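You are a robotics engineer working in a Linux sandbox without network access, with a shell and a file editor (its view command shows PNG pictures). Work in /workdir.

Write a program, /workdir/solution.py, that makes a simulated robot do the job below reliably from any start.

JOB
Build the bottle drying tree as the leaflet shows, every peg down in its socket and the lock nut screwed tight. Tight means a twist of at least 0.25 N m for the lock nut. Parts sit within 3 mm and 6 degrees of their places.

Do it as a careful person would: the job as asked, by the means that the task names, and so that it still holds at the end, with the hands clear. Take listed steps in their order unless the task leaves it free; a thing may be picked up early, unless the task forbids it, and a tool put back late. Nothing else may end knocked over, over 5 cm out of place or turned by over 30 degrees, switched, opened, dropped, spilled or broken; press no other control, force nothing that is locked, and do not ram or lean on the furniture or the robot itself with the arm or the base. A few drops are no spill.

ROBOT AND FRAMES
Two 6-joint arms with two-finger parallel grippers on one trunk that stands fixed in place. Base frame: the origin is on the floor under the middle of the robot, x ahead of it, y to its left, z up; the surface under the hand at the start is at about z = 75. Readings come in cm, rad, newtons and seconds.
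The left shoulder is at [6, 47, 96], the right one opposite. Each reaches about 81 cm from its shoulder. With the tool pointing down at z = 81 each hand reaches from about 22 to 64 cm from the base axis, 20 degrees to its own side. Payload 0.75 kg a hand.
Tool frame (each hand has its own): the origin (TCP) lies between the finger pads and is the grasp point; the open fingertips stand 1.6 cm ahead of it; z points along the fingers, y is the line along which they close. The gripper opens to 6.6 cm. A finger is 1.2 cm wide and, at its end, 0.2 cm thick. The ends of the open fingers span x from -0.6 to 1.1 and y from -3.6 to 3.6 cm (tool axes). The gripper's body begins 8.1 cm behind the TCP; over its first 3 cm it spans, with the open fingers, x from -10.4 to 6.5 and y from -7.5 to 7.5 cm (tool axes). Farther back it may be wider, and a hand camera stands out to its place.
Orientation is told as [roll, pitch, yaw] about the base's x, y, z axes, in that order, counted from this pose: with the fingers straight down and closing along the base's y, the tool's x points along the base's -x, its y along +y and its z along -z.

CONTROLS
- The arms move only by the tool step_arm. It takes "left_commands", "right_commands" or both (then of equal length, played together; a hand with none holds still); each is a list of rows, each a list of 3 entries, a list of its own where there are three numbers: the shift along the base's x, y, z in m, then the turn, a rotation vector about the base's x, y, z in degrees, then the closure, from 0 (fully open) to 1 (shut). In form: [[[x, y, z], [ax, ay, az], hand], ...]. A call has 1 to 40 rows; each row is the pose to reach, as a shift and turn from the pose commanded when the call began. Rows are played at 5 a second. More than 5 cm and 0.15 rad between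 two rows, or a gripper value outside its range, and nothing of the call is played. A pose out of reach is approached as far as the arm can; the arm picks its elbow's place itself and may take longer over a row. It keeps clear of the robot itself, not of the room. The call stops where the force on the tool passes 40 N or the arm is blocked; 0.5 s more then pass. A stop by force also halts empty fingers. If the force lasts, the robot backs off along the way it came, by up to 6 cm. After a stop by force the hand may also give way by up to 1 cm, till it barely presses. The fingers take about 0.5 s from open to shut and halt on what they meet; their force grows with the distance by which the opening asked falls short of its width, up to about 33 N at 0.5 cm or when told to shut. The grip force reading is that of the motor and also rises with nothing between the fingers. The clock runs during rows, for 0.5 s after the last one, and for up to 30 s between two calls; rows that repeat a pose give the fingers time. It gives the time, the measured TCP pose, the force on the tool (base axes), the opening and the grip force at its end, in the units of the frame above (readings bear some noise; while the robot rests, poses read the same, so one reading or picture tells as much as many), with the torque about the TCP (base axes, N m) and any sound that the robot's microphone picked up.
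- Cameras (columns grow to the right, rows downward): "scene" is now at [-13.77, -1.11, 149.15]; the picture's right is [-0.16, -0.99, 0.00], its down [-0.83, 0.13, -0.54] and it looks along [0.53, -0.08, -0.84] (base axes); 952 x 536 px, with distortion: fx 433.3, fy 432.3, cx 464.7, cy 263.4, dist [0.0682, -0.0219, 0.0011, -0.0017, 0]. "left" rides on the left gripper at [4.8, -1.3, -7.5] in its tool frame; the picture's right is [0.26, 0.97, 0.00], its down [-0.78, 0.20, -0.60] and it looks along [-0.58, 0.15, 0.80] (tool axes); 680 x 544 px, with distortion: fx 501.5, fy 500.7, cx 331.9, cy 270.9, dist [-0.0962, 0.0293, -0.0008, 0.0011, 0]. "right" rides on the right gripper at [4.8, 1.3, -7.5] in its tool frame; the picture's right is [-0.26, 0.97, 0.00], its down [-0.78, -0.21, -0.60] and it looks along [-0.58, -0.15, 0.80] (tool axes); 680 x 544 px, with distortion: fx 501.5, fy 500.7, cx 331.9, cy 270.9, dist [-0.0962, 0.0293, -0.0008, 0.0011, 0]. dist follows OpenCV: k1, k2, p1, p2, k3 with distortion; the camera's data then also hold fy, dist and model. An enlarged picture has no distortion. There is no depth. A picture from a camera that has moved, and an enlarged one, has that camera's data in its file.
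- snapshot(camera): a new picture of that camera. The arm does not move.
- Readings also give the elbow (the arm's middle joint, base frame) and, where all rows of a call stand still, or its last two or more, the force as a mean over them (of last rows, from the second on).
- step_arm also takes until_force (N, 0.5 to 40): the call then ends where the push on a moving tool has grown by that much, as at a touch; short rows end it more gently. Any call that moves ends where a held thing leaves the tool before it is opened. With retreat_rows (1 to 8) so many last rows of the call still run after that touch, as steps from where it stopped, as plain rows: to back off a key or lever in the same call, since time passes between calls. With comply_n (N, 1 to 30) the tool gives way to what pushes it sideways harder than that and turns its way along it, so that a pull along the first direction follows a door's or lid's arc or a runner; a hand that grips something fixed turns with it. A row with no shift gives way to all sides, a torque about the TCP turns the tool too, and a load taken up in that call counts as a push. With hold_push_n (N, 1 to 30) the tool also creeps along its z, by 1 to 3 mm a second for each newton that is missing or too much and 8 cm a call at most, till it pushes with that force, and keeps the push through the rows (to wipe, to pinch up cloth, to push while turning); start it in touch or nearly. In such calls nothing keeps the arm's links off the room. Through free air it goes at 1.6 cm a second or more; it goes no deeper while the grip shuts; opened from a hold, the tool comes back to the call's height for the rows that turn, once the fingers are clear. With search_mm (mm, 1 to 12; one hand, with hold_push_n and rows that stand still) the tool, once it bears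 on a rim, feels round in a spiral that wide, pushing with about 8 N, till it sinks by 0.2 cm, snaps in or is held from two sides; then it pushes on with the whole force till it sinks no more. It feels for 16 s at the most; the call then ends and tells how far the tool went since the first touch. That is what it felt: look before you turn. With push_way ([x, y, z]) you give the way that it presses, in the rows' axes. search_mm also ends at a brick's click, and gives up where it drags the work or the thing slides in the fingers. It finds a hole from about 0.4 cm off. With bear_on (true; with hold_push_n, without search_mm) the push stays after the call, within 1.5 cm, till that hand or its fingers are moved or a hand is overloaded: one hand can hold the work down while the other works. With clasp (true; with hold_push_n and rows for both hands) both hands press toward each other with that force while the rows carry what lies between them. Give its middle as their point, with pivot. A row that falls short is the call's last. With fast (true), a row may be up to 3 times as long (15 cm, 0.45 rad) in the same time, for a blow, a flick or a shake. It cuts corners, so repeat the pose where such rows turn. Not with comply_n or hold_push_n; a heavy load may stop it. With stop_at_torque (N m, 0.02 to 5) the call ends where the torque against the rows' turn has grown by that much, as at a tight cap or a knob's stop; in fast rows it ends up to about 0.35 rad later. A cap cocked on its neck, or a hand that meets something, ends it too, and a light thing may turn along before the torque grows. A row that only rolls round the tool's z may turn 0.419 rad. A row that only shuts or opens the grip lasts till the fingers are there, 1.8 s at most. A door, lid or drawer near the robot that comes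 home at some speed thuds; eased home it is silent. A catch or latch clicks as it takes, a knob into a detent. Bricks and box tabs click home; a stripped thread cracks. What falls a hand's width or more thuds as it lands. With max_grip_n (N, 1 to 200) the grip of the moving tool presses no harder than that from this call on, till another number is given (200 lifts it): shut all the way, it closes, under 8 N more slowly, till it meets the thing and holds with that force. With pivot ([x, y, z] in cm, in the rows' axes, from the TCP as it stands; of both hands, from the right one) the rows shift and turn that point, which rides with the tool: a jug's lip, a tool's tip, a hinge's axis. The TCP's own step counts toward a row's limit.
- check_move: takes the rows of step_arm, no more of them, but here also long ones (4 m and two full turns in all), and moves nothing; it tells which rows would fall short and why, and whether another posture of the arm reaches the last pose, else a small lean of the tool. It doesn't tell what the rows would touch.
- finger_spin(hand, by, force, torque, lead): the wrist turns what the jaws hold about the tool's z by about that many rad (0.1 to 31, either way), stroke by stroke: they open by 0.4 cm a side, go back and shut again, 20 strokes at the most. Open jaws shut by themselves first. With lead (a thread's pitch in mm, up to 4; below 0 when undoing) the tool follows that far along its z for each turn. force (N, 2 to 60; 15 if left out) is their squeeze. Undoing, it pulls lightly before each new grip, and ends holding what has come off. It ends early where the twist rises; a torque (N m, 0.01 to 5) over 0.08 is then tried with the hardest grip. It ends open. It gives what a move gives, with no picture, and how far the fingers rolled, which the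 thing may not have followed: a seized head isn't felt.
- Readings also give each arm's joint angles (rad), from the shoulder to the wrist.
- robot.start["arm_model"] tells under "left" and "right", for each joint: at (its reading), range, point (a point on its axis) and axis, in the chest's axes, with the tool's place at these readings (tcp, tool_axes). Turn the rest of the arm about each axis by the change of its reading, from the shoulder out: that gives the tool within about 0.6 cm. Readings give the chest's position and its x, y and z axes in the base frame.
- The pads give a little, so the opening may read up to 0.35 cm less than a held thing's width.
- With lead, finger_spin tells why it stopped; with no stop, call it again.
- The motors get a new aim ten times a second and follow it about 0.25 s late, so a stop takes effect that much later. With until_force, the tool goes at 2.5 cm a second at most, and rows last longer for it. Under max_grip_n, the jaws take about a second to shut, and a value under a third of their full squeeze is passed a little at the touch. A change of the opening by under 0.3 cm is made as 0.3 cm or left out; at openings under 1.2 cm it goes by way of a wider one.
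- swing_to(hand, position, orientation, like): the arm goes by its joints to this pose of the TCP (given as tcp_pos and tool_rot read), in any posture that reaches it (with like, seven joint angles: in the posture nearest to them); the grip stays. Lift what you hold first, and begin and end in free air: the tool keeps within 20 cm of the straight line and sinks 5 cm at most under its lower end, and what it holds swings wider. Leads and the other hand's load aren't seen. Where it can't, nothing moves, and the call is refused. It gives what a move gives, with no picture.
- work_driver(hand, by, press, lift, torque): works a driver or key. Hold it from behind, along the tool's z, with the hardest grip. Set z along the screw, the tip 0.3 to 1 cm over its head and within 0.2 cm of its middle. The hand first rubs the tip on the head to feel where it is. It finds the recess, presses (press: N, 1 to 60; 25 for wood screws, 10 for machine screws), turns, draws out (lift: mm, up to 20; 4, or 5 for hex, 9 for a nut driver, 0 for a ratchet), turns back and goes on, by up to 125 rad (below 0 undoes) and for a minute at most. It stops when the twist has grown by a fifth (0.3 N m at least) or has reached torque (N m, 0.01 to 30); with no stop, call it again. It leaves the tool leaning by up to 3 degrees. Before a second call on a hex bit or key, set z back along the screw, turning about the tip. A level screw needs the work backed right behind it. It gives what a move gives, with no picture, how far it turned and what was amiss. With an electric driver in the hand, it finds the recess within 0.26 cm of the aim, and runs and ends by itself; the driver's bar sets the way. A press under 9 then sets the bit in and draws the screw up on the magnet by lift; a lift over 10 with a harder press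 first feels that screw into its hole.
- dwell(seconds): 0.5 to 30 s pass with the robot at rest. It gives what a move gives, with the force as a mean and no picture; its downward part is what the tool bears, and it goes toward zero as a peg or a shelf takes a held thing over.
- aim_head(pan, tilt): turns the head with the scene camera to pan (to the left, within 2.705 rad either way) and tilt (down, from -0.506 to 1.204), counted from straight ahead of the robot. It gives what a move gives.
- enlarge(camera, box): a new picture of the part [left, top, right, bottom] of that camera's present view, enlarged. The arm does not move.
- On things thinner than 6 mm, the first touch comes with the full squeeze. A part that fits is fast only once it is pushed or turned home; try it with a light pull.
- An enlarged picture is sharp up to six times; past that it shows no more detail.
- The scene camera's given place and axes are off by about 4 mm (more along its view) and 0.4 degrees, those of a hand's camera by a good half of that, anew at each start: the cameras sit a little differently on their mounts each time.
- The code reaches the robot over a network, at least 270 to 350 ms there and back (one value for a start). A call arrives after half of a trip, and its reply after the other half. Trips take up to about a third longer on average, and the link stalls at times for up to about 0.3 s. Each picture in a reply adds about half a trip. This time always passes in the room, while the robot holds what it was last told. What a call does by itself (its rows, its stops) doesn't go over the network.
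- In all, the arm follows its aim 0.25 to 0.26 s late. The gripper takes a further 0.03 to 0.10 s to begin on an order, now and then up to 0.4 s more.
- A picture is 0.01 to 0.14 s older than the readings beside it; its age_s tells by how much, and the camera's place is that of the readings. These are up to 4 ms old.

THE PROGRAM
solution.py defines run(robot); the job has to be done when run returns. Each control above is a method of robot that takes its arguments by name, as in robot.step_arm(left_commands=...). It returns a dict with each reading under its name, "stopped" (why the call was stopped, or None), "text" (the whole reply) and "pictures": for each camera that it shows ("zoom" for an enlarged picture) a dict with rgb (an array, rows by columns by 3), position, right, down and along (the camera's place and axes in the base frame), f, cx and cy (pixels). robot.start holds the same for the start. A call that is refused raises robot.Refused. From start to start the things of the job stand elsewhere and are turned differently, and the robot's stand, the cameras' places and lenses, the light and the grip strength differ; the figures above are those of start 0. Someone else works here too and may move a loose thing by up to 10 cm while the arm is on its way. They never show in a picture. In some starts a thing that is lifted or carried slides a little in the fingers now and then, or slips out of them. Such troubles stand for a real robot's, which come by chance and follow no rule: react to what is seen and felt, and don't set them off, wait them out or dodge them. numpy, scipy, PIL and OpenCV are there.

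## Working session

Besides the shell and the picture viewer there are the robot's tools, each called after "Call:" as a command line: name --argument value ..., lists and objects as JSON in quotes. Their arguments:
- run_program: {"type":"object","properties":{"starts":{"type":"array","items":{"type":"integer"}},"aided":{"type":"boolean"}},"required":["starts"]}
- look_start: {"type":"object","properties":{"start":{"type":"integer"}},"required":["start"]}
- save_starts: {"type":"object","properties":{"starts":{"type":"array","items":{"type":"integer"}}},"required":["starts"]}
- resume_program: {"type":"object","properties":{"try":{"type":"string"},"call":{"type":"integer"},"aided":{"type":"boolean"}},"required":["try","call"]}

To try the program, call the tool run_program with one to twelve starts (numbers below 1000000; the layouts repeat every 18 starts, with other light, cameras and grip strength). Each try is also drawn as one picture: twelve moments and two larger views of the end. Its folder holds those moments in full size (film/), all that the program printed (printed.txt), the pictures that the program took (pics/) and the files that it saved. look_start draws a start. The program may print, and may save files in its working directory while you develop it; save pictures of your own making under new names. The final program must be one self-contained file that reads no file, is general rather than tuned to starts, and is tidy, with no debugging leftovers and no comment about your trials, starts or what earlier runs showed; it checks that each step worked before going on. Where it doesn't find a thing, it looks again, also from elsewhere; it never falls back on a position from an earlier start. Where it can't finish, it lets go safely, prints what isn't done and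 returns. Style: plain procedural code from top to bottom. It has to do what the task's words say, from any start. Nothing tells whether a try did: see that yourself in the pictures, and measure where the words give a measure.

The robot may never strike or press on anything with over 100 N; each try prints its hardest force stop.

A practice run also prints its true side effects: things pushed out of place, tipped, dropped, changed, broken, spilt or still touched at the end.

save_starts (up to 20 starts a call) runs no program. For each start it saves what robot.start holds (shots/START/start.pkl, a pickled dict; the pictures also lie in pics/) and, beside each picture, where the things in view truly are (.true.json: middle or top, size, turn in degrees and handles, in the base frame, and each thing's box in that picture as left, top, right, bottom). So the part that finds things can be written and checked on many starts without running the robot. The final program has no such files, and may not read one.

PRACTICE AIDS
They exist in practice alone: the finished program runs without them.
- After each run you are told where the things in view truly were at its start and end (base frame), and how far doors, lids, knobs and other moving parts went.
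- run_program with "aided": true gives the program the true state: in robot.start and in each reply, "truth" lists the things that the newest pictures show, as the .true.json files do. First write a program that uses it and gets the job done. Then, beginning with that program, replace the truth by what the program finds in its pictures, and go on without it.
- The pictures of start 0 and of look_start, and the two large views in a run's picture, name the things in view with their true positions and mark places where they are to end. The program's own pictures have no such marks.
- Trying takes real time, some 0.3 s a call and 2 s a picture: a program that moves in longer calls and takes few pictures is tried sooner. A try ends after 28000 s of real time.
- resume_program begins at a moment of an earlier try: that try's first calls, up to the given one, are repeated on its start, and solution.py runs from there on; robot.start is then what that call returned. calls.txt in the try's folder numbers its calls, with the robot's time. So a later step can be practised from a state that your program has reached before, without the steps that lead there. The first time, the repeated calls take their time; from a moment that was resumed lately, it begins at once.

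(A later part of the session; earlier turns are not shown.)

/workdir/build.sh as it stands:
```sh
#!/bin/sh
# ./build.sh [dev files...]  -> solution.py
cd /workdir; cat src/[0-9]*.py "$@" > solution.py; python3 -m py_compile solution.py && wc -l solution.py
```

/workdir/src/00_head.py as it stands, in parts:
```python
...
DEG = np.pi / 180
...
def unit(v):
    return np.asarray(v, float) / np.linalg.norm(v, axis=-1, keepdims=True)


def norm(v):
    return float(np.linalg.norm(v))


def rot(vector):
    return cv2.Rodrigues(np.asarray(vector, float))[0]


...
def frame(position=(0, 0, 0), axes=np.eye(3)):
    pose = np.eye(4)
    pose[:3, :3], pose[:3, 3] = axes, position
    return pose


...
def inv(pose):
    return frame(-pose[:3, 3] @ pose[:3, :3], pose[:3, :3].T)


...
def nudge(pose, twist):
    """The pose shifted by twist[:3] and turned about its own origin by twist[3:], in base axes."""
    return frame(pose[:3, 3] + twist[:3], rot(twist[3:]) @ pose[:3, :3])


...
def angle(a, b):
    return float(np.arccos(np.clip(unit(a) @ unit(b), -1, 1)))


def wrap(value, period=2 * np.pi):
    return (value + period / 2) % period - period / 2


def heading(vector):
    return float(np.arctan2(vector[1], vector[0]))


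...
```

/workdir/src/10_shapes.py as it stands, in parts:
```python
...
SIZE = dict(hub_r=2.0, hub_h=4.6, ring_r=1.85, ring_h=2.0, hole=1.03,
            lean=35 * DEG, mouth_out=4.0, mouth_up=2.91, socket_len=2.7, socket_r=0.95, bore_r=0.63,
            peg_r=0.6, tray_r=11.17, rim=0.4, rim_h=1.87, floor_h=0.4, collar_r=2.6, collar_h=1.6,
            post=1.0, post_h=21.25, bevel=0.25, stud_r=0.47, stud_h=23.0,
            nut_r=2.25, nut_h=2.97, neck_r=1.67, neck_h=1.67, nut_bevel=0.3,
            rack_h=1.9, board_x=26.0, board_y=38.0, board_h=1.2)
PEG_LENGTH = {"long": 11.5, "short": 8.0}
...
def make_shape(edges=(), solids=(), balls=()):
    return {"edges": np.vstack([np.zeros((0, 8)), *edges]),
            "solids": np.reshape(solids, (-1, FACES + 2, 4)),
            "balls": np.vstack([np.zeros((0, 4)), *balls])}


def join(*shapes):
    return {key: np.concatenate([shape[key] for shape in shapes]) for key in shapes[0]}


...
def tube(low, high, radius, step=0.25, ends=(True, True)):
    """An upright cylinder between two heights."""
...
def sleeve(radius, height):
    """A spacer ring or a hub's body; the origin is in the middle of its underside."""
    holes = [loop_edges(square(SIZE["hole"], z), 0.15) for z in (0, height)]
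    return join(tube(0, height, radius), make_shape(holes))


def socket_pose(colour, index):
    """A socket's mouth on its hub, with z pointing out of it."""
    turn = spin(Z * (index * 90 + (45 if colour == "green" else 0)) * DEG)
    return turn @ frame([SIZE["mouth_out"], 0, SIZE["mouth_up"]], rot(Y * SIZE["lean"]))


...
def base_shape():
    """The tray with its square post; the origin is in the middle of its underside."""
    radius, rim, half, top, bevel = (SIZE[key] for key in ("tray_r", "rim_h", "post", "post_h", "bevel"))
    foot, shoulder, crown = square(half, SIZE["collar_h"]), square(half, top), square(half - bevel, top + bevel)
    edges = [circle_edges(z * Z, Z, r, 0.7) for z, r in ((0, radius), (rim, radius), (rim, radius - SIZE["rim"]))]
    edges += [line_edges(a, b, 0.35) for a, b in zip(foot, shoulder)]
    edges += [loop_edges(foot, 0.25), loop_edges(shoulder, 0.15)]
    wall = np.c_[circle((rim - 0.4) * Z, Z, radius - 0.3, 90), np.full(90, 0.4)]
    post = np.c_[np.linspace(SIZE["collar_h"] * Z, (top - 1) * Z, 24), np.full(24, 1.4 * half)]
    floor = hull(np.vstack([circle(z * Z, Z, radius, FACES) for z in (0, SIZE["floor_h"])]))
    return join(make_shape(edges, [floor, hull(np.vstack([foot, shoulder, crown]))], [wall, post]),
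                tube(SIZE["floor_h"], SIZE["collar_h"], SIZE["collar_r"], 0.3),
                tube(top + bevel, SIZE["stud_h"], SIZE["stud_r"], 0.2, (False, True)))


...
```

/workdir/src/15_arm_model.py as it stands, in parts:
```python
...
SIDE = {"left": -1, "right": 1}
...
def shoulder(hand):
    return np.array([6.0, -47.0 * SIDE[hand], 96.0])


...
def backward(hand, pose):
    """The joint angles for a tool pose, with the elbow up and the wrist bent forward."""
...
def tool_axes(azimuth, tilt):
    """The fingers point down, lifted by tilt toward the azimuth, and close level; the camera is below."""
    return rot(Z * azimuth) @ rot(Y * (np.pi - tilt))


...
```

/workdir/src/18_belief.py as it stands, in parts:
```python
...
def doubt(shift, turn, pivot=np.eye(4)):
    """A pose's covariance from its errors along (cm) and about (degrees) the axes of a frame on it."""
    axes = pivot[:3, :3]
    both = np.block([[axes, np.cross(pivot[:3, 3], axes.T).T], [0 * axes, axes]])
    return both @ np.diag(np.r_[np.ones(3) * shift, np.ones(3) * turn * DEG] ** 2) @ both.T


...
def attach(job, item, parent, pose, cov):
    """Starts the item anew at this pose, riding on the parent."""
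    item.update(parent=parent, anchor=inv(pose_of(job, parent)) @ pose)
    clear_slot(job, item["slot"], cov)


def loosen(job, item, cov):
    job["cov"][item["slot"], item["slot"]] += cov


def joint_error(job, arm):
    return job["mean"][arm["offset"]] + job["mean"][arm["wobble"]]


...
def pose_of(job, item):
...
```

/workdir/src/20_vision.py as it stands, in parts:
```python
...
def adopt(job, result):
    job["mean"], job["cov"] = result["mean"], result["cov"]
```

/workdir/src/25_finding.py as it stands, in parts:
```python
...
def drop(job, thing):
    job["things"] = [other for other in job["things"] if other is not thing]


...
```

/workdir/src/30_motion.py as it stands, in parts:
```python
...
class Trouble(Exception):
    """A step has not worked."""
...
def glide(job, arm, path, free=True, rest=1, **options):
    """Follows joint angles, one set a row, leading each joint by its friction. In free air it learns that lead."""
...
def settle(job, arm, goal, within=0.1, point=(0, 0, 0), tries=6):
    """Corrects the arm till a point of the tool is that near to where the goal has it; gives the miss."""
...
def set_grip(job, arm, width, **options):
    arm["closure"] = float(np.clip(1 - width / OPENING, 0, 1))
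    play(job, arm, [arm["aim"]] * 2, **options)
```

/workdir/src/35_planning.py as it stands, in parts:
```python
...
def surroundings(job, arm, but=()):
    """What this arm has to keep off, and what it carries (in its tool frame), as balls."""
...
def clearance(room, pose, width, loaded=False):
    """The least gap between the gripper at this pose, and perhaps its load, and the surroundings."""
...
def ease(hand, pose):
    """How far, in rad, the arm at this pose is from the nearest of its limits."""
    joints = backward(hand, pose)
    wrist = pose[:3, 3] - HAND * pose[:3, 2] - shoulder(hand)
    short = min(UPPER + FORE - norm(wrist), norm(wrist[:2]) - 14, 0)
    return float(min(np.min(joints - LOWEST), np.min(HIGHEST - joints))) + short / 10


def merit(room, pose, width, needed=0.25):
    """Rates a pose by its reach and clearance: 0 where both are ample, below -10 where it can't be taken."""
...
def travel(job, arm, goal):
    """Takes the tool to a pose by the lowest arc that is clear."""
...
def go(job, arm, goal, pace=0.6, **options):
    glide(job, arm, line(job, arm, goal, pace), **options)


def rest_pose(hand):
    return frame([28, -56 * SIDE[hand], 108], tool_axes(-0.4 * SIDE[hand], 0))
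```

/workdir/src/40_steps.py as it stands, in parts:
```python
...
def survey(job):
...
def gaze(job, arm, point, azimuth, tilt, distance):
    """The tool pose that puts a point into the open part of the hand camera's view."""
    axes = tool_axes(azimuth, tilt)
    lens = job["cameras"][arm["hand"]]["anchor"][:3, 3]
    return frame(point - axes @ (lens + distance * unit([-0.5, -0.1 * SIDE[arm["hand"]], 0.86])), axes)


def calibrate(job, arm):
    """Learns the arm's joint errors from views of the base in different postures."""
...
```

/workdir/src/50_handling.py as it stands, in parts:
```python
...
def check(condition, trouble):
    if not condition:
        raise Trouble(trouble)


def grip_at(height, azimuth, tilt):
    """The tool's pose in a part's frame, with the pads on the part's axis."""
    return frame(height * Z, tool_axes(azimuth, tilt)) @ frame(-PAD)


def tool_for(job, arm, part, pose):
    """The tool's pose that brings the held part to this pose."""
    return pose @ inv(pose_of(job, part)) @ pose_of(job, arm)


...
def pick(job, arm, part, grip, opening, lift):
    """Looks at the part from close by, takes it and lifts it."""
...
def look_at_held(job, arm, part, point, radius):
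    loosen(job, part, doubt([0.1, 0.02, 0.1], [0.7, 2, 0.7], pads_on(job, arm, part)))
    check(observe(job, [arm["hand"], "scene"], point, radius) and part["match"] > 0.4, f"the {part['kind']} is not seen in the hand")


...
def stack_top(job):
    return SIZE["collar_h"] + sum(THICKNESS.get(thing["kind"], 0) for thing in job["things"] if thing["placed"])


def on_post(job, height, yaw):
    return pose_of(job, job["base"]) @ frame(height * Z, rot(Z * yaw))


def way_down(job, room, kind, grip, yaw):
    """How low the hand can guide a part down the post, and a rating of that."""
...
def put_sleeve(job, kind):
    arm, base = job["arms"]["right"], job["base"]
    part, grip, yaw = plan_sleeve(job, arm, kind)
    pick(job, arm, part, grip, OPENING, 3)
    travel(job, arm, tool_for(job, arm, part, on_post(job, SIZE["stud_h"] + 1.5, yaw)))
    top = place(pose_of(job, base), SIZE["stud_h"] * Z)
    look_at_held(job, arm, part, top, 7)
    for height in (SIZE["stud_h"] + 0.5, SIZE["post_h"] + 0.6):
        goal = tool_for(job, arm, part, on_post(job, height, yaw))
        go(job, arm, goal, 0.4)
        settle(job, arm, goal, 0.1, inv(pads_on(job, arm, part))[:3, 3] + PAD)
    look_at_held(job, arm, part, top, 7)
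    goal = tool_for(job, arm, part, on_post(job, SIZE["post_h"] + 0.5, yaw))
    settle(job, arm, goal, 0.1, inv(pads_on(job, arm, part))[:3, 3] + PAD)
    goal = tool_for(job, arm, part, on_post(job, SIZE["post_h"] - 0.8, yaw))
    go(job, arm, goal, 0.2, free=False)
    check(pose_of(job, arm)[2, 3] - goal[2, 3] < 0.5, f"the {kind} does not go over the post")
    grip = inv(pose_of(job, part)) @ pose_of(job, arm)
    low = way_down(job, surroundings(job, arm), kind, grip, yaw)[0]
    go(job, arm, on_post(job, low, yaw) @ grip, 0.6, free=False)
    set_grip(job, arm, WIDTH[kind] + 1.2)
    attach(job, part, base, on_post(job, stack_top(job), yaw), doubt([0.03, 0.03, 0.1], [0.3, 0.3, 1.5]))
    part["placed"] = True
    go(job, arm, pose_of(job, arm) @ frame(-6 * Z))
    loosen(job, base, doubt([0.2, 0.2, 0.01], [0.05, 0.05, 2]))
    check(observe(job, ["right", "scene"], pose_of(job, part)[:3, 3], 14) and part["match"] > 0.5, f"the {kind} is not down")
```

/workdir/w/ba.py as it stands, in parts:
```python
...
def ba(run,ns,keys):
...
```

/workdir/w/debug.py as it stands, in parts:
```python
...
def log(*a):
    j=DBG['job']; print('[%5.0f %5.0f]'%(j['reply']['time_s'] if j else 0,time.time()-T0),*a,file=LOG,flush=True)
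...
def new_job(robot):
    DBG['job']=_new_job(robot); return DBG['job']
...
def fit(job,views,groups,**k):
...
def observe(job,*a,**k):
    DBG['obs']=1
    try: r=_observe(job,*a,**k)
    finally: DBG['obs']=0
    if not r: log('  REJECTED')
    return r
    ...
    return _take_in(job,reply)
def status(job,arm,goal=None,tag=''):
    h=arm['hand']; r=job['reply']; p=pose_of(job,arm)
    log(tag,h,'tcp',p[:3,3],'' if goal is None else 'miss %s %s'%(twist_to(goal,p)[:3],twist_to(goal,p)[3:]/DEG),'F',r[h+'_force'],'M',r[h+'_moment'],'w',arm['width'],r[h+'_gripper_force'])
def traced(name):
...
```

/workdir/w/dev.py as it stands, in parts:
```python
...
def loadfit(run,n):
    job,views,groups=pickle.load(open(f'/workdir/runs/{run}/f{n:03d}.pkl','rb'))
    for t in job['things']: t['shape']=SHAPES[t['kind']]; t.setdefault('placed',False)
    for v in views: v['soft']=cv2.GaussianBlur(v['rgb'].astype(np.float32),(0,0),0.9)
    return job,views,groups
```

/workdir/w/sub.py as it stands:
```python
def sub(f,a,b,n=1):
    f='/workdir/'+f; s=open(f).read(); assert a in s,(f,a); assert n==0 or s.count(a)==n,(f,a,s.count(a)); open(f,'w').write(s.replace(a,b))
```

View /workdir/w/a.png

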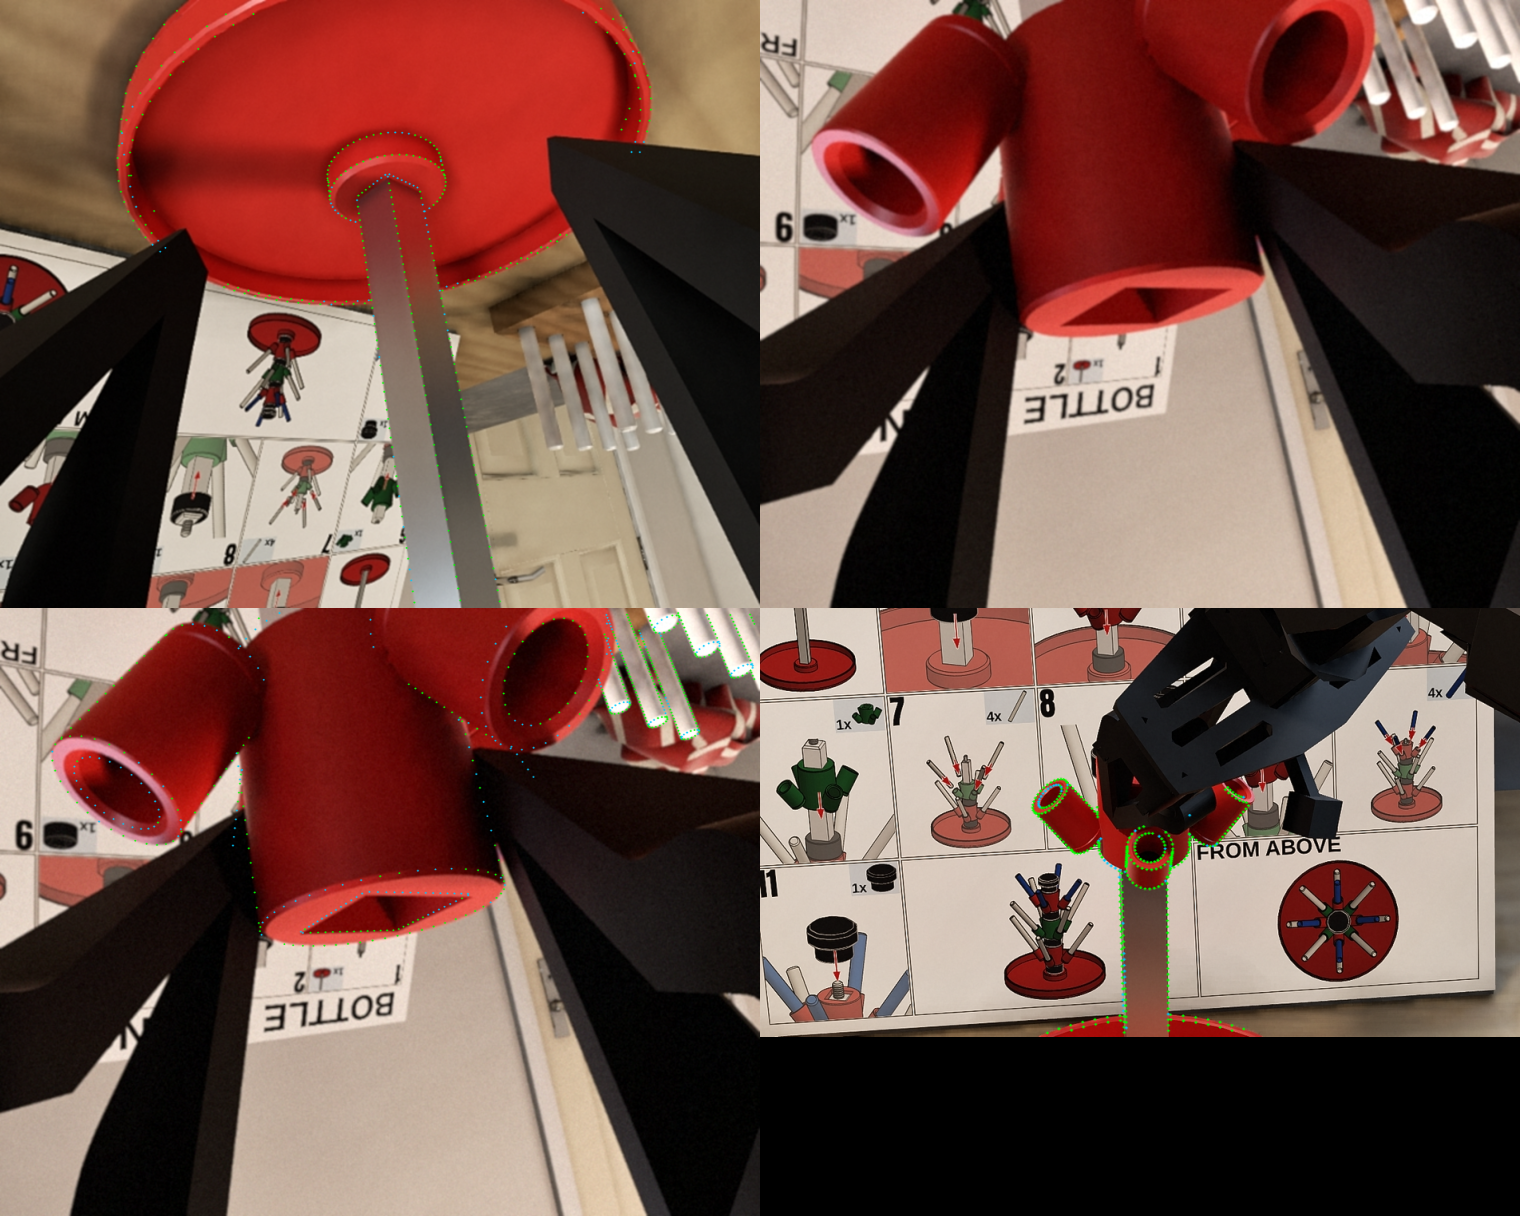

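```bash
cd /workdir && export OMP_NUM_THREADS=1 && python3 - <<'EOF'
exec(open('w/sub.py').read())
f='src/10_shapes.py'
sub(f,'rim_h=1.87, floor_h=0.4, collar_r=2.6, collar_h=1.6,','rim_h=2.0, floor_h=0.55, collar_r=2.6, collar_h=2.0,')
sub(f,'post_h=21.25','post_h=21.4'); sub(f,'stud_h=23.0','stud_h=23.1'); sub(f,'bore_r=0.63','bore_r=0.72')
sub(f,'((0, radius), (rim, radius)','((0.13, radius), (rim, radius)')
sub(f,'tube(SIZE["floor_h"], SIZE["collar_h"], SIZE["collar_r"], 0.3)','tube(SIZE["floor_h"], SIZE["collar_h"] - 0.28, SIZE["collar_r"], 0.3)')
sub('w/debug.py',"def status(job","""_play=play; MOT=open('motion.txt','w')
def play(job,arm,aims,**k):
    try: return _play(job,arm,aims,**k)
    finally:
        h=arm['hand']; r=job['reply']
        print(r['time_s'],SIDE[h],int(bool(r['stopped']) or bool(k)),*np.round(np.r_[arm['aim'],arm['read'],arm['ways'],r[h+'_force'],r[h+'_moment'],joint_error(job,arm)],5),file=MOT,flush=True)
def status(job""")
sub('w/debug.py',"'w',arm['width'],r[h+'_gripper_force'])","'w',arm['width'],'lead',np.round((arm['aim']-arm['read'])*1000).astype(int),''.join('+' if w>0 else '-' for w in arm['ways']))")
EOF
cat > w/t.py <<'EOF'
__name__='x'
exec(open('w/ba.py').read())
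for n in (9,10):
  for r in ('009_start2','009_start1'):
    ba(r,[n],'hub_r,hub_h,hole,lean,mouth_out,mouth_up,socket_len,socket_r,bore_r'.split(','))
EOF
python3 w/t.py | grep hub_r; sed -n 1,12p runs/009_start2/calls.txt | cut -c1-200; cut -c1-200 runs/009_start1/log.txt | grep -v -e settle -e set_grip -e travel | tail -50
```

```text
hub_r 2.00>1.965(0.009) hub_h 4.60>4.514(0.015) hole 1.03>1.029(0.011) lean 0.61>0.620(0.003) mouth_out 4.00>4.017(0.009) mouth_up 2.91>2.825(0.016) socket_len 2.70>2.707(0.011) socket_r 0.95>0.943(0.003) bore_r 0.72>0.750(0.004)
hub_r 1.96>1.986(0.006) hub_h 4.51>4.504(0.012) hole 1.03>1.039(0.010) lean 0.62>0.618(0.003) mouth_out 4.02>4.019(0.007) mouth_up 2.82>2.809(0.013) socket_len 2.71>2.705(0.011) socket_r 0.94>0.949(0.003) bore_r 0.75>0.756(0.005)
hub_r 1.99>1.972(0.010) hub_h 4.50>4.507(0.017) hole 1.04>1.138(0.025) lean 0.62>0.604(0.004) mouth_out 4.02>3.967(0.010) mouth_up 2.81>2.799(0.017) socket_len 2.71>2.658(0.014) socket_r 0.95>0.951(0.004) bore_r 0.76>0.771(0.009)
hub_r 1.97>1.993(0.006) hub_h 4.51>4.482(0.014) hole 1.14>1.136(0.017) lean 0.60>0.607(0.003) mouth_out 3.97>3.991(0.008) mouth_up 2.80>2.811(0.014) socket_len 2.66>2.699(0.014) socket_r 0.95>0.959(0.003) bore_r 0.77>0.793(0.008)
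1 1.5 s swing_to
2 3.8 s swing_to
3 5.3 s aim_head
4 5.7 s snapshot
5 7.3 s enlarge
6 7.8 s enlarge
7 8.3 s enlarge
8 20.5 s step_arm
9 20.9 s snapshot
10 24.5 s step_arm
11 24.8 s snapshot
12 29.4 s step_arm
[  158   201] go right tcp [ 31.22 -14.4   79.68] miss [-0.24 -0.16 -0.01] [0.08 0.01 0.12] F [-7.1, -6.2, 6.5] M [0.22, 0.12, 0.18] w 6.59 0.1
[  161   204] go right tcp [ 31.38 -12.23  78.03] miss [-0.05  0.11 -0.03] [-0.27 -0.17  0.11] F [-4.9, -5.6, 7.1] M [0.06, 0.05, 0.09] w 6.59 0.0
[  167   209] go right tcp [ 31.33 -12.38  81.31] miss [-0.05  0.02  0.13] [ 0.37  0.17 -0.17] F [8.6, 5.6, -10.5] M [0.25, 0.16, 0.12] w 3.63 33.4
[  172   219] fit 13 surprise 7.5 cam 0.09,0.06 0.06,0.02 | base 0.81/1806 long 0.85/172 long 0.85/164 long 0.84/196 long 0.43/171 long 0.73/168 ring 0.81/1659 d0.16,0.8
[  176   222] go right tcp [ 47.93  -5.44 101.86] miss [-0.15  0.01  0.06] [-0.02  0.12 -0.05] F [17.0, 10.7, 0.7] M [0.03, 0.15, 0.08] w 3.63 33.3
[  185   232] go right tcp [ 48.13  -5.48 100.53] miss [ 0.04 -0.04  0.37] [ 0.02 -0.13  0.24] F [19.5, 10.9, 2.1] M [-0.26, 0.15, 0.2] w 3.63 33.2
[  188   239] fit 14 surprise 7.2 cam 0.11,0.14 0.05,0.02 | base 0.94/1677 long 0.88/256 long 0.84/182 long 0.83/281 long 0.44/186 long 0.69/164 ring 0.81/1673
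[  199   253] go right tcp [48.1  -5.49 98.57] miss [-0.03 -0.03 -0.18] [-0.07  0.17 -0.18] F [6.4, 4.2, 5.8] M [-0.18, 0.17, 0.26] w 3.63 33.1
[  204   263] go right tcp [48.11 -5.4  86.62] miss [-0.03  0.06 -0.03] [ 0.1   0.31 -0.05] F [0.6, -0.5, 6.1] M [-0.16, 0.22, 0.24] w 3.63 32.5
[  208   269] go right tcp [49.54 -9.75 90.34] miss [-0.17  0.02  0.11] [ 0.01  0.16 -0.01] F [2.9, 1.5, -6.3] M [0.11, 0.06, -0.1] w 4.93 0.1
[  208   273] fit 15 surprise 8.4 cam 0.05,0.13 0.03,0.01 | base 0.90/5692 long 0.88/608 long 0.61/202 long 0.89/458 short 0.98/219 ring 0.92/725 d0.12,0.1 red 0.76/1980 nut 0.78/474
[  208   273] PLAN green [ 53.28 -39.84  76.09] az -44 tilt 40 az on post 1 fall 0.2 0.2s
[  223   285] fit 16 surprise 1.1 cam 0.05,0.07 | green 0.82/1896 d0.10,0.4
[  225   286] go right tcp [ 51.89 -38.49  82.14] miss [ 0.02  0.01 -0.09] [-0.01  0.16 -0.2 ] F [-11.5, -4.6, 4.9] M [-0.17, 0.1, -0.24] w 6.6 0.1
[  227   288] go right tcp [ 52.98 -39.57  80.35] miss [-0.05  0.03  0.04] [ 0.1  -0.11  0.13] F [-9.3, -4.2, 5.6] M [-0.22, 0.07, -0.23] w 6.6 0.0
[  231   293] go right tcp [ 53.07 -39.61  83.27] miss [-0.01 -0.01 -0.1 ] [ 0.31  0.04 -0.02] F [0.6, 0.1, -8.5] M [0.21, -0.11, 0.25] w 3.86 32.8
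[  236   302] fit 17 surprise 1.9 cam 0.07,0.10 0.01,0.01 | base 0.92/1378 green 0.69/3878 d0.14,0.5
[  240   304] go right tcp [ 47.43  -4.52 104.1 ] miss [-0.01  0.13  0.01] [0.06 0.11 0.14] F [10.9, 15.6, 3.5] M [-0.09, 0.13, -0.12] w 3.86 33.2
[  244   310] go right tcp [ 47.32  -4.61 102.4 ] miss [-0.13  0.04 -0.04] [ 0.26 -0.09 -0.2 ] F [13.1, 21.6, 4.1] M [-0.21, 0.21, -0.21] w 3.86 33.0
[  252   321] fit 18 surprise 1.2 cam 0.10,0.17 0.01,0.00 | base 0.94/1139 green 0.70/3734 d0.12,0.2
[  260   331] go right tcp [ 47.41  -4.66 101.06] miss [-0.03 -0.01  0.02] [-0.24 -0.06 -0.08] F [5.0, 6.3, 5.8] M [-0.07, 0.12, -0.11] w 3.86 33.5
[  265   339] go right tcp [47.39 -4.65 90.96] miss [-0.05 -0.    0.01] [-0.13  0.27 -0.23] F [0.7, 4.5, 5.9] M [-0.12, 0.21, -0.21] w 3.86 33.0
[  270   343] go right tcp [43.68 -4.61 95.22] miss [ 0.11  0.14 -0.09] [ 0.09 -0.26  0.09] F [9.6, 17.3, -2.1] M [0.23, -0.12, 0.22] w 5.16 0.0
[  270   347] fit 19 surprise 5.6 cam 0.04,0.09 0.01,0.01 | base 0.80/3381 long 1.00/309 long 1.00/306 short 0.99/217 red 0.88/961 green 0.75/2111 d0.16,0.3
[  270   348] PLAN ring [ 30.68 -30.84  76.1 ] az -47 tilt 35 az on post 10 fall 0.2 0.5s
[  279   356] fit 20 surprise 1.8 cam 0.02,0.05 | ring 0.94/879 red 0.88/1208
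[  282   358] go right tcp [ 29.34 -29.59  80.15] miss [-0.09 -0.05 -0.04] [-0.13  0.2  -0.2 ] F [1.2, 4.5, 5.3] M [-0.22, -0.07, -0.21] w 6.56 0.0
[  284   359] go right tcp [ 30.44 -30.51  78.12] miss [ 0.03  0.06 -0.01] [-0.21  0.14  0.12] F [1.0, 4.1, 5.3] M [-0.26, -0.01, -0.15] w 6.56 0.1
[  288   366] go right tcp [ 30.14 -31.07  81.02] miss [-0.29 -0.49  0.01] [-0.5   0.38 -0.29] F [0.2, 1.7, -6.7] M [0.27, 0.03, 0.15] w 3.61 33.3
[  293   375] fit 21 surprise 2.8 cam 0.03,0.07 0.01,0.01 | base 0.81/1399 green 0.88/1318 ring 0.78/1242 d0.18,0.5
[  296   377] go right tcp [ 47.47  -4.74 101.73] miss [ 0.05 -0.03 -0.06] [ 0.28  0.27 -0.33] F [0.9, 2.9, 5.4] M [-0.3, 0.1, -0.18] w 3.61 33.3
[  298   380] go right tcp [ 47.44  -4.75 100.11] miss [ 0.02 -0.03 -0.04] [-0.11 -0.06 -0.06] F [2.6, 3.8, 6.4] M [-0.25, 0.16, -0.11] w 3.61 33.9
[  298   383] fit 22 surprise 0.5 cam 0.03,0.06 0.00,0.00 | base 0.93/989 green 0.89/1372 ring 0.81/1228
[  302   387] go right tcp [47.5  -4.74 98.79] miss [ 0.08 -0.02  0.04] [-0.43 -0.27  0.15] F [2.9, 2.9, 6.4] M [-0.21, 0.19, -0.18] w 3.61 33.1
[  305   392] go right tcp [47.5  -4.76 94.14] miss [ 0.08 -0.05  0.19] [ 0.03 -0.49  0.12] F [3.0, 4.1, 5.3] M [-0.24, 0.18, -0.21] w 3.61 32.5
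[  309   396] go right tcp [44.2  -5.59 98.91] miss [ 0.16 -0.14  0.  ] [ 0.23 -0.01 -0.21] F [11.9, 16.7, 0.7] M [0.22, -0.15, 0.21] w 4.91 0.0
[  309   400] fit 23 surprise 1.7 cam 0.01,0.08 0.01,0.01 | base 0.84/2846 long 1.00/295 long 1.00/193 long 0.99/292 long 0.99/257 ring 0.77/606 red 0.84/964 green 0.89/1582
[  309   400] PLAN red [ 37.22 -41.51  76.07] az -41 tilt 35 az on post 45 fall 0.1 0.1s
[  318   407] fit 24 surprise 0.4 cam 0.03,0.04 | red 0.81/2035
[  321   409] go right tcp [ 36.   -40.45  82.48] miss [ 0.15 -0.06  0.1 ] [ 0.18  0.04 -0.12] F [-8.1, -4.6, 4.1] M [-0.21, -0.02, -0.09] w 6.6 0.2
[  323   411] go right tcp [ 36.89 -41.25  80.32] miss [-0.05  0.07 -0.02] [-0.03  0.09  0.07] F [-8.7, -3.0, 6.0] M [-0.25, -0.04, -0.18] w 6.6 0.0
[  327   416] go right tcp [ 36.96 -41.23  83.26] miss [-0.04 -0.   -0.03] [-0.09  0.15  0.19] F [-0.9, -0.7, -9.9] M [0.22, 0.0, 0.19] w 3.89 33.0
[  333   427] fit 25 surprise 1.3 cam 0.04,0.05 0.01,0.01 | base 0.92/901 long 0.95/241 long 0.96/230 ring 0.80/432 green 0.89/1123 red 0.69/4220
[  336   430] go right tcp [ 47.5  -5.  103.9] miss [-0.06 -0.03 -0.09] [-0.2  -0.2   0.01] F [2.8, 3.9, 5.8] M [-0.28, 0.19, -0.02] w 3.89 32.7
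[  341   436] go right tcp [ 47.57  -5.   102.43] miss [ 0.01 -0.03  0.09] [-0.25 -0.03  0.04] F [-0.3, 1.1, 4.8] M [-0.26, 0.26, -0.01] w 3.89 32.8
[  342   442] fit 26 surprise 0.9 cam 0.02,0.05 0.00,0.00 | base 0.95/677 long 0.87/170 long 0.77/215 long 0.55/175 long 0.91/201 long 0.96/250 long 0.95/233 ring 0.81/433 green 0.89/1123 red 0.70/413
[  347   447] go right tcp [ 47.58  -4.97 100.91] miss [ 0.02  0.   -0.03] [0.1  0.24 0.02] F [1.7, 2.1, 5.7] M [-0.28, 0.2, -0.04] w 3.89 33.2
[  350   451] go right tcp [47.61 -4.94 97.57] miss [0.05 0.03 0.13] [-0.03 -0.13 -0.16] F [2.4, 1.7, 6.1] M [-0.23, 0.29, -0.01] w 3.89 32.7
[  354   457] go right tcp [ 45.19  -7.34 102.63] miss [-0.06  0.03  0.18] [ 0.25 -0.15  0.14] F [12.9, 13.4, 1.0] M [0.21, -0.22, 0.01] w 5.19 0.0
[  354   461] fit 27 surprise 4.6 cam 0.04,0.10 0.00,0.01 | base 0.82/1988 long 0.96/519 long 0.96/493 long 0.93/256 long 0.87/165 long 0.95/546 long 0.91/537 long 0.88/186 red 0.83/3064 d0.14,0.2 red
```

```bash
cd /workdir && export OMP_NUM_THREADS=1 && python3 - <<'EOF'
exec(open('w/sub.py').read())
f='src/10_shapes.py'
sub(f,'bore_r=0.72','bore_r=0.76')
sub(f,'return join(tube(0, height, radius), make_shape(holes))','return join(tube(0.08, height - 0.03, radius), make_shape(holes))')
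EOF
cat > src/60_pegs.py <<'EOF'


# ---------------------------------------------------------------- turning and shifting the base

def tray_path(start, goal_xy, turn, count):
    shift = np.r_[goal_xy - start[:2, 3], 0]
    return [nudge(start, share * np.r_[shift, turn * Z]) for share in np.linspace(0, 1, count + 1)]


def plan_tray(job, arm, goal_xy, turn):
    """The best grip on the stud for carrying the base this way, with its rating."""
    room, path, plans = surroundings(job, arm), tray_path(pose_of(job, job["base"]), goal_xy, turn, 4), []
    for azimuth, tilt in itertools.product(np.arange(0, 360, 10) * DEG, np.arange(10, 61, 10) * DEG):
        grip = frame(22.75 * Z, tool_axes(azimuth, tilt)) @ frame(-1.2 * Z)
        reach = min(ease("right", pose @ grip @ frame(-back * Z)) for pose in path for back in (0, 4))
        if reach > 0.02:
            gap = min(clearance(room, path[0] @ grip @ frame(-back * Z), 3.0) for back in (1.5, 4))
            plans.append((-np.exp(-reach / 0.15) - np.exp(-gap / 0.4) - 20 * (gap < 0.3), len(plans), grip))
    return max(plans, default=(-20, 0, None))[::2]


def move_tray(job, goal_xy, turn):
    arm, base = job["arms"]["right"], job["base"]
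    rating, grip = plan_tray(job, arm, goal_xy, turn)
    if rating < -10:
        check(abs(turn) > 25 * DEG, "the stud cannot be reached")
        move_tray(job, (goal_xy + pose_of(job, base)[:2, 3]) / 2, turn / 2)
        return move_tray(job, goal_xy, turn / 2)
    set_grip(job, arm, 3.0)
    travel(job, arm, pose_of(job, base) @ grip @ frame(-4 * Z))
    loosen(job, base, doubt([0.1, 0.1, 0.01], [0.05, 0.05, 1]))
    check(observe(job, ["right"]), "the base is not where it was")
    go(job, arm, pose_of(job, base) @ grip)
    settle(job, arm, pose_of(job, base) @ grip, 0.12, 1.2 * Z, tries=3)
    set_grip(job, arm, 0)
    check(0.5 < arm["width"] < 1.2, "the fingers have missed the stud")
    start = pose_of(job, base)
    grip = inv(start) @ pose_of(job, arm)
    path = tray_path(start, goal_xy, turn, int(max(abs(turn) / 0.07, norm(goal_xy - start[:2, 3]) / 0.6)) + 2)
    go(job, arm, frame(0.8 * Z) @ start @ grip, 0.3, free=False)
    glide(job, arm, [backward("right", frame(0.8 * Z) @ pose @ grip) for pose in path], free=False)
    status(job, arm, frame(0.8 * Z) @ path[-1] @ grip, 'carried')
    go(job, arm, path[-1] @ grip, 0.3, free=False)
    end = frame([*(pose_of(job, arm) @ inv(grip) @ frame(22.75 * Z))[:2, 3], start[2, 3]], path[-1][:3, :3])
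    set_grip(job, arm, 3.0)
    attach(job, base, job["board"], end, doubt([0.4, 0.4, 0.02], [0.1, 0.1, 4]))
    go(job, arm, pose_of(job, arm) @ frame(-4 * Z))
    travel(job, arm, gaze(job, arm, end[:3, 3] + 16 * Z, heading(end[:3, 3] - shoulder("right")), 35 * DEG, 28))
    check(observe(job, ["right", "scene"], end[:3, 3] + 10 * Z, 15), "the base is not where it was put")


# ---------------------------------------------------------------- pegs

PEG_DEPTH = 2.3


def in_socket(job, hub, index, height, yaw=0.0):
    """A peg's pose with its end this far out of the socket's mouth."""
    return pose_of(job, hub) @ socket_pose(hub["kind"], index) @ frame(height * Z, rot(Z * yaw))


def present_socket(job, hub):
    """Turns the base, if need be, till a free socket faces the left arm; gives that socket."""
    for _ in range(3):
        middle = pose_of(job, job["base"])[:3, 3]
        turns = {index: wrap(heading(shoulder("left") - middle) - heading(in_socket(job, hub, index, 0)[:3, 2]))
                 for index in range(4) if index not in hub["filled"]}
        index = min(turns, key=lambda index: abs(turns[index] - 0.1))
        if abs(turns[index]) < 20 * DEG:
            return index
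        move_tray(job, middle[:2], turns[index])
    raise Trouble("the base does not turn")


def plan_peg(job, arm, kind, hub, index):
    """Chooses a peg, the grip on it and its turn in the socket."""
    room, plans = surroundings(job, arm), []
    for tilt in np.arange(0, 26, 5) * DEG:
        ways = [in_socket(job, hub, index, height) @ grip_at(PEG_LENGTH[kind] - 1.2, np.pi + roll * DEG, tilt)
                for roll in (-30, -15, 0, 15, 30) for height in (-PEG_DEPTH, 2.5)]
        ratings = np.reshape([merit(room, tool, 3.0) for tool in ways], (5, 2)).min(1) - [0.2, 0.1, 0, 0.1, 0.2]
        for peg in job["things"]:
            if peg["kind"] == kind and not peg["placed"]:
                pose = pose_of(job, peg)
                for turn in (-40, -20, 0, 20, 40):
                    azimuth = heading(pose[:3, 3] - shoulder("left")) + turn * DEG - heading(pose[:3, 0])
                    grip = grip_at(PEG_LENGTH[kind] - 1.2, azimuth, tilt)
                    rating = min(merit(room, pose @ grip @ frame(-back * Z), 3.0) for back in (0, 5.5))
                    plans.append((rating + ratings.max() - 3 * tilt - abs(turn) / 200, len(plans), peg, grip,
                                  np.pi + (ratings.argmax() - 2) * 15 * DEG - azimuth))
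    check(plans and max(plans)[0] > -20, f"no {kind} peg can be taken to its socket")
    return max(plans)[2:]


def put_peg(job, kind):
    arm, hub = job["arms"]["left"], [thing for thing in job["things"] if "filled" in thing]
    hub = max(hub, key=lambda thing: pose_of(job, thing)[2, 3])
    index = present_socket(job, hub)
    peg, grip, yaw = plan_peg(job, arm, kind, hub, index)
    pick(job, arm, peg, grip, 3.0, 3.5)
    travel(job, arm, tool_for(job, arm, peg, in_socket(job, hub, index, 2.5, yaw)))
    for height in (1.0, 0.4):
        look_at_held(job, arm, peg, in_socket(job, hub, index, 3)[:3, 3], 8)
        goal = tool_for(job, arm, peg, in_socket(job, hub, index, height, yaw))
        go(job, arm, goal, 0.4)
        settle(job, arm, goal, 0.1, (inv(pose_of(job, arm)) @ pose_of(job, peg))[:3, 3])
    for height in (-0.8, -1.6, -2.2, -2.8):
        go(job, arm, tool_for(job, arm, peg, in_socket(job, hub, index, height, yaw)), 0.2, free=False)
        log('peg in socket', (inv(in_socket(job, hub, index, 0)) @ pose_of(job, peg))[:3, 3])
    look_at_held(job, arm, peg, in_socket(job, hub, index, 3)[:3, 3], 8)
    log('peg in socket', (inv(in_socket(job, hub, index, 0)) @ pose_of(job, peg))[:3, 3])
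    set_grip(job, arm, 3.0)
    attach(job, peg, hub, in_socket(job, hub, index, -PEG_DEPTH), doubt([0.03, 0.03, 0.5], [1.5, 1.5, 0.01]))
    peg["placed"], hub["filled"] = True, hub["filled"] + [index]
    go(job, arm, pose_of(job, arm) @ frame(-4 * Z))
    loosen(job, job["base"], doubt([0.2, 0.2, 0.01], [0.05, 0.05, 2]))
    check(observe(job, ["left", "scene"], in_socket(job, hub, index, 3)[:3, 3], 10) and peg["match"] > 0.5, "the peg is not in")
    local = inv(in_socket(job, hub, index, 0)) @ pose_of(job, peg)
    log('PEG IN', local[:3, 3], local[:3, 2] / DEG)
    travel(job, arm, nudge(pose_of(job, arm), np.r_[12 * unit(shoulder("left") * [1, 1, 0] - pose_of(job, hub)[:3, 3] * [1, 1, 0]) + 2 * Z, 0, 0, 0]))
EOF
python3 - <<'EOF'
exec(open('w/sub.py').read())
sub('src/50_handling.py','''    part["placed"] = True
''','''    part.update({"placed": True} if kind == "ring" else {"placed": True, "filled": []})
''')
sub('src/50_handling.py','''    check(pose_of(job, arm)[2, 3] - goal[2, 3] < 0.5, f"the {kind} does not go over the post")
''','''    if pose_of(job, arm)[2, 3] - goal[2, 3] > 0.5:
        go(job, arm, frame(-0.6 * Z) @ goal, 0.2, free=False)
    check(pose_of(job, arm)[2, 3] - goal[2, 3] < 0.5, f"the {kind} does not go over the post")
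''')
EOF
cat > w/e6.py <<'EOF'
_plan=plan_sleeve
def plan_sleeve(job,arm,kind):
    t=time.time(); part,grip,yaw=r=_plan(job,arm,kind)
    log('PLAN',kind,pose_of(job,part)[:3,3],'az %.0f tilt %.0f'%(heading((pose_of(job,part)@grip)[:3,2])/DEG,angle(grip[:3,2],-Z)/DEG),'az on post %.0f'%(heading((on_post(job,0,yaw)@grip)[:3,2])/DEG),'fall %.1f'%(way_down(job,surroundings(job,arm),kind,grip,yaw)[0]-stack_top(job)),'%.1fs'%(time.time()-t))
    return r
_plan2=plan_peg
def plan_peg(job,arm,*a):
    t=time.time(); part,grip,yaw=r=_plan2(job,arm,*a)
    log('PLAN peg',pose_of(job,part)[:3,3],'az %.0f tilt %.0f'%(heading(-(pose_of(job,part)@grip)[:3,0])/DEG,angle(grip[:3,2],-Z)/DEG),'%.1fs'%(time.time()-t))
    return r
_plan3=plan_tray
def plan_tray(job,arm,xy,turn):
    t=time.time(); rating,grip=r=_plan3(job,arm,xy,turn); b=pose_of(job,job['base'])
    log('PLAN tray',b[:3,3],'yaw %.0f'%(heading(b[:3,0])/DEG),'to',xy,'turn %.0f rating %.1f'%(turn/DEG,rating),'' if grip is None else 'az %.0f tilt %.0f'%(heading((b@grip)[:3,2])/DEG,angle(grip[:3,2],-Z)/DEG),'%.1fs'%(time.time()-t))
    return r
def run(robot):
    job=new_job(robot); survey(job); log('survey')
    try:
        calibrate(job,job['arms']['left']); travel(job,job['arms']['left'],rest_pose('left'))
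        calibrate(job,job['arms']['right'])
        for kind in ('ring','red'): put_sleeve(job,kind)
        for i in range(4): put_peg(job,'long')
    except Trouble as e: log('TROUBLE',e); print(e)
EOF
./build.sh w/debug.py w/e6.py
cat > w/t.py <<'EOF'
exec(open('w/dev.py').read())
for run,n in (('009_start1',11),('009_start2',7)):
    job,views,groups=loadfit(run,n); adopt(job,fit(job,views,groups)); b=pose_of(job,job['base'])
    for turn in (38,90,-90):
        t=time.time(); r,grip=plan_tray(job,job['arms']['right'],b[:2,3],turn*DEG); print(r,grip is not None and (heading((b@grip)[:3,2])/DEG,angle(grip[:3,2],-Z)/DEG),time.time()-t)
    hub=[t for t in job['things'] if t['kind']=='red'][0]; attach(job,hub,job['base'],on_post(job,4,38*DEG),doubt(.1,1)); hub['placed']=True
    for i in range(8):
        t=time.time(); peg,grip,yaw=plan_peg(job,job['arms']['left'],'long',hub,1); print(pose_of(job,peg)[:3,3],'az %.0f tilt %.0f'%(heading(-(pose_of(job,peg)@grip)[:3,0])/DEG,angle(grip[:3,2],-Z)/DEG),(in_socket(job,hub,1,0,yaw)@grip)[:3,1],time.time()-t); drop(job,peg)
EOF
python3 w/t.py
```

```text
1446 solution.py
-0.10404834684700374 (30.416006958034817, 29.99999999999999) 0.13278436660766602
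-0.15670821693755557 (0.43986726792058367, 29.99999999999999) 0.12359976768493652
-0.15375375922667467 (90.24221301052988, 29.99999999999999) 0.12299299240112305
[48.94 29.73 76.19] az -22 tilt 0 [0.79 0.62 0.  ] 0.11780571937561035
[48.96 25.34 76.18] az -27 tilt 0 [0.79 0.62 0.  ] 0.10247015953063965
[48.97 20.95 76.18] az -31 tilt 0 [0.79 0.62 0.  ] 0.08966875076293945
[54.44 29.76 76.19] az -20 tilt 0 [0.79 0.62 0.  ] 0.07640767097473145
[49.01 16.56 76.16] az -35 tilt 0 [0.79 0.62 0.  ] 0.06390571594238281
[54.46 25.37 76.18] az -24 tilt 0 [0.79 0.62 0.  ] 0.051668643951416016
[54.48 20.97 76.17] az -28 tilt 0 [0.79 0.62 0.  ] 0.03889870643615723
[54.5  16.57 76.16] az -32 tilt 0 [0.79 0.62 0.  ] 0.02677178382873535
-0.14520823383976766 (19.817780623893604, 40.000000000000014) 0.12205719947814941
-0.45849743748323246 (-10.112085624112634, 49.999999999999986) 0.12128329277038574
-0.4744500557334256 (79.94478633732078, 49.999999999999986) 0.13221001625061035
[58.22 29.2  76.31] az -19 tilt 0 [ 0.79  0.62 -0.  ] 0.10553789138793945
[58.23 24.81 76.31] az -23 tilt 0 [ 0.79  0.62 -0.  ] 0.08941960334777832
[58.24 20.42 76.32] az -27 tilt 5 [ 0.79  0.62 -0.  ] 0.0773165225982666
[63.71 29.22 76.32] az -17 tilt 10 [0.93 0.21 0.29] 0.062246084213256836
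[58.25 16.03 76.33] az -31 tilt 10 [0.93 0.21 0.29] 0.053133249282836914
[63.73 24.83 76.32] az -21 tilt 15 [0.93 0.21 0.29] 0.04459881782531738
[63.75 20.43 76.32] az -25 tilt 20 [0.93 0.21 0.29] 0.03255105018615723
[63.76 16.02 76.33] az -28 tilt 25 [0.93 0.21 0.29] 0.023825645446777344
```

Call:
run_program --starts '[1,2]'

```text
start 1: the program ran to its end; ended at 103 s after 44 calls; force stops 0; side effects: bt spacer2 is still touched; bt spacer2 does not stay where it was left; picture: runs/010_start1/film.png
truly, at the start (base frame, cm): spacer ring middle [31.1, -12.2, 77.2], turned -19.0 degrees; peg hub middle [54.0, -24.8, 78.5], turned -90.0 degrees; long peg middle [49.0, 29.2, 81.9], turned -90.0 degrees; long peg middle [49.0, 24.8, 81.9], turned -90.0 degrees; long peg middle [49.0, 20.4, 81.9], turned -90.0 degrees; long peg middle [49.0, 16.0, 81.9], turned -90.0 degrees; spacer ring middle [45.5, -25.6, 77.2], turned -110.0 degrees; peg hub middle [52.8, -40.6, 78.5], turned -134.0 degrees; long peg middle [54.5, 29.2, 81.9], turned -90.0 degrees; long peg middle [54.5, 24.8, 81.9], turned -90.0 degrees; long peg middle [54.5, 20.4, 81.9], turned -90.0 degrees; long peg middle [54.5, 16.0, 81.9], turned -90.0 degrees; spacer ring middle [30.2, -31.5, 77.2], turned 123.0 degrees; peg hub middle [36.7, -42.2, 78.5], turned 93.0 degrees; short peg middle [39.5, 29.2, 80.2], turned -90.0 degrees; short peg middle [39.5, 24.8, 80.2], turned -90.0 degrees
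truly, at the end (base frame, cm): spacer ring middle [31.1, -12.2, 77.2], turned -19.0 degrees; peg hub middle [54.0, -24.8, 78.5], turned -90.0 degrees; long peg middle [49.0, 29.2, 81.9], turned -90.0 degrees; long peg middle [49.0, 24.8, 81.9], turned -90.0 degrees; long peg middle [49.0, 20.4, 81.9], turned -90.0 degrees; long peg middle [49.0, 16.0, 81.9], turned -90.0 degrees; spacer ring middle [47.6, -5.2, 98.6], turned 0.0 degrees; peg hub middle [52.8, -40.6, 78.5], turned -134.0 degrees; long peg middle [54.5, 29.2, 81.9], turned -90.0 degrees; long peg middle [54.5, 24.8, 81.9], turned -90.0 degrees; long peg middle [54.5, 20.4, 81.9], turned -90.0 degrees; long peg middle [54.5, 16.0, 81.9], turned -90.0 degrees; spacer ring middle [30.2, -31.5, 77.2], turned 123.0 degrees; peg hub middle [36.7, -42.2, 78.5], turned 93.0 degrees; short peg middle [39.5, 29.2, 80.2], turned -90.0 degrees; short peg middle [39.5, 24.8, 80.2], turned -90.0 degrees
the ring does not go over the post

start 2: the program ran to its end; ended at 93 s after 43 calls; force stops 0; side effects: bt spacer1 is still touched; picture: runs/010_start2/film.png
truly, at the start (base frame, cm): spacer ring middle [52.2, -29.7, 77.2], turned 97.0 degrees; peg hub middle [71.0, -41.2, 78.5], turned -6.0 degrees; long peg middle [59.0, 29.2, 81.9], turned -90.0 degrees; long peg middle [59.0, 24.8, 81.9], turned -90.0 degrees; long peg middle [59.0, 20.4, 81.9], turned -90.0 degrees; long peg middle [59.0, 16.0, 81.9], turned -90.0 degrees; spacer ring middle [59.5, -21.8, 77.2], turned 98.0 degrees; peg hub middle [58.0, -46.8, 77.3], turned -5.0 degrees; long peg middle [64.5, 29.2, 81.9], turned -90.0 degrees; long peg middle [64.5, 24.8, 81.9], turned -90.0 degrees; long peg middle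 [64.5, 20.4, 81.9], turned -90.0 degrees; long peg middle [64.5, 16.0, 81.9], turned -90.0 degrees; spacer ring middle [60.6, -33.1, 77.2], turned -1.0 degrees; peg hub middle [43.5, -42.2, 78.5], turned 48.0 degrees; short peg middle [49.5, 29.2, 80.2], turned -90.0 degrees; short peg middle [49.5, 24.8, 80.2], turned -90.0 degrees
truly, at the end (base frame, cm): spacer ring middle [57.5, -5.2, 98.6], turned 87.0 degrees; peg hub middle [71.0, -41.2, 78.5], turned -6.0 degrees; long peg middle [59.0, 29.2, 81.9], turned -90.0 degrees; long peg middle [59.0, 24.8, 81.9], turned -90.0 degrees; long peg middle [59.0, 20.4, 81.9], turned -90.0 degrees; long peg middle [59.0, 16.0, 81.9], turned -90.0 degrees; spacer ring middle [59.5, -21.8, 77.2], turned 98.0 degrees; peg hub middle [58.0, -46.8, 77.3], turned -5.0 degrees; long peg middle [64.5, 29.2, 81.9], turned -90.0 degrees; long peg middle [64.5, 24.8, 81.9], turned -90.0 degrees; long peg middle [64.5, 20.4, 81.9], turned -90.0 degrees; long peg middle [64.5, 16.0, 81.9], turned -90.0 degrees; spacer ring middle [60.6, -33.1, 77.2], turned -1.0 degrees; peg hub middle [43.5, -42.2, 78.5], turned 48.0 degrees; short peg middle [49.5, 29.2, 80.2], turned -90.0 degrees; short peg middle [49.5, 24.8, 80.2], turned -90.0 degrees
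the ring does not go over the post
```

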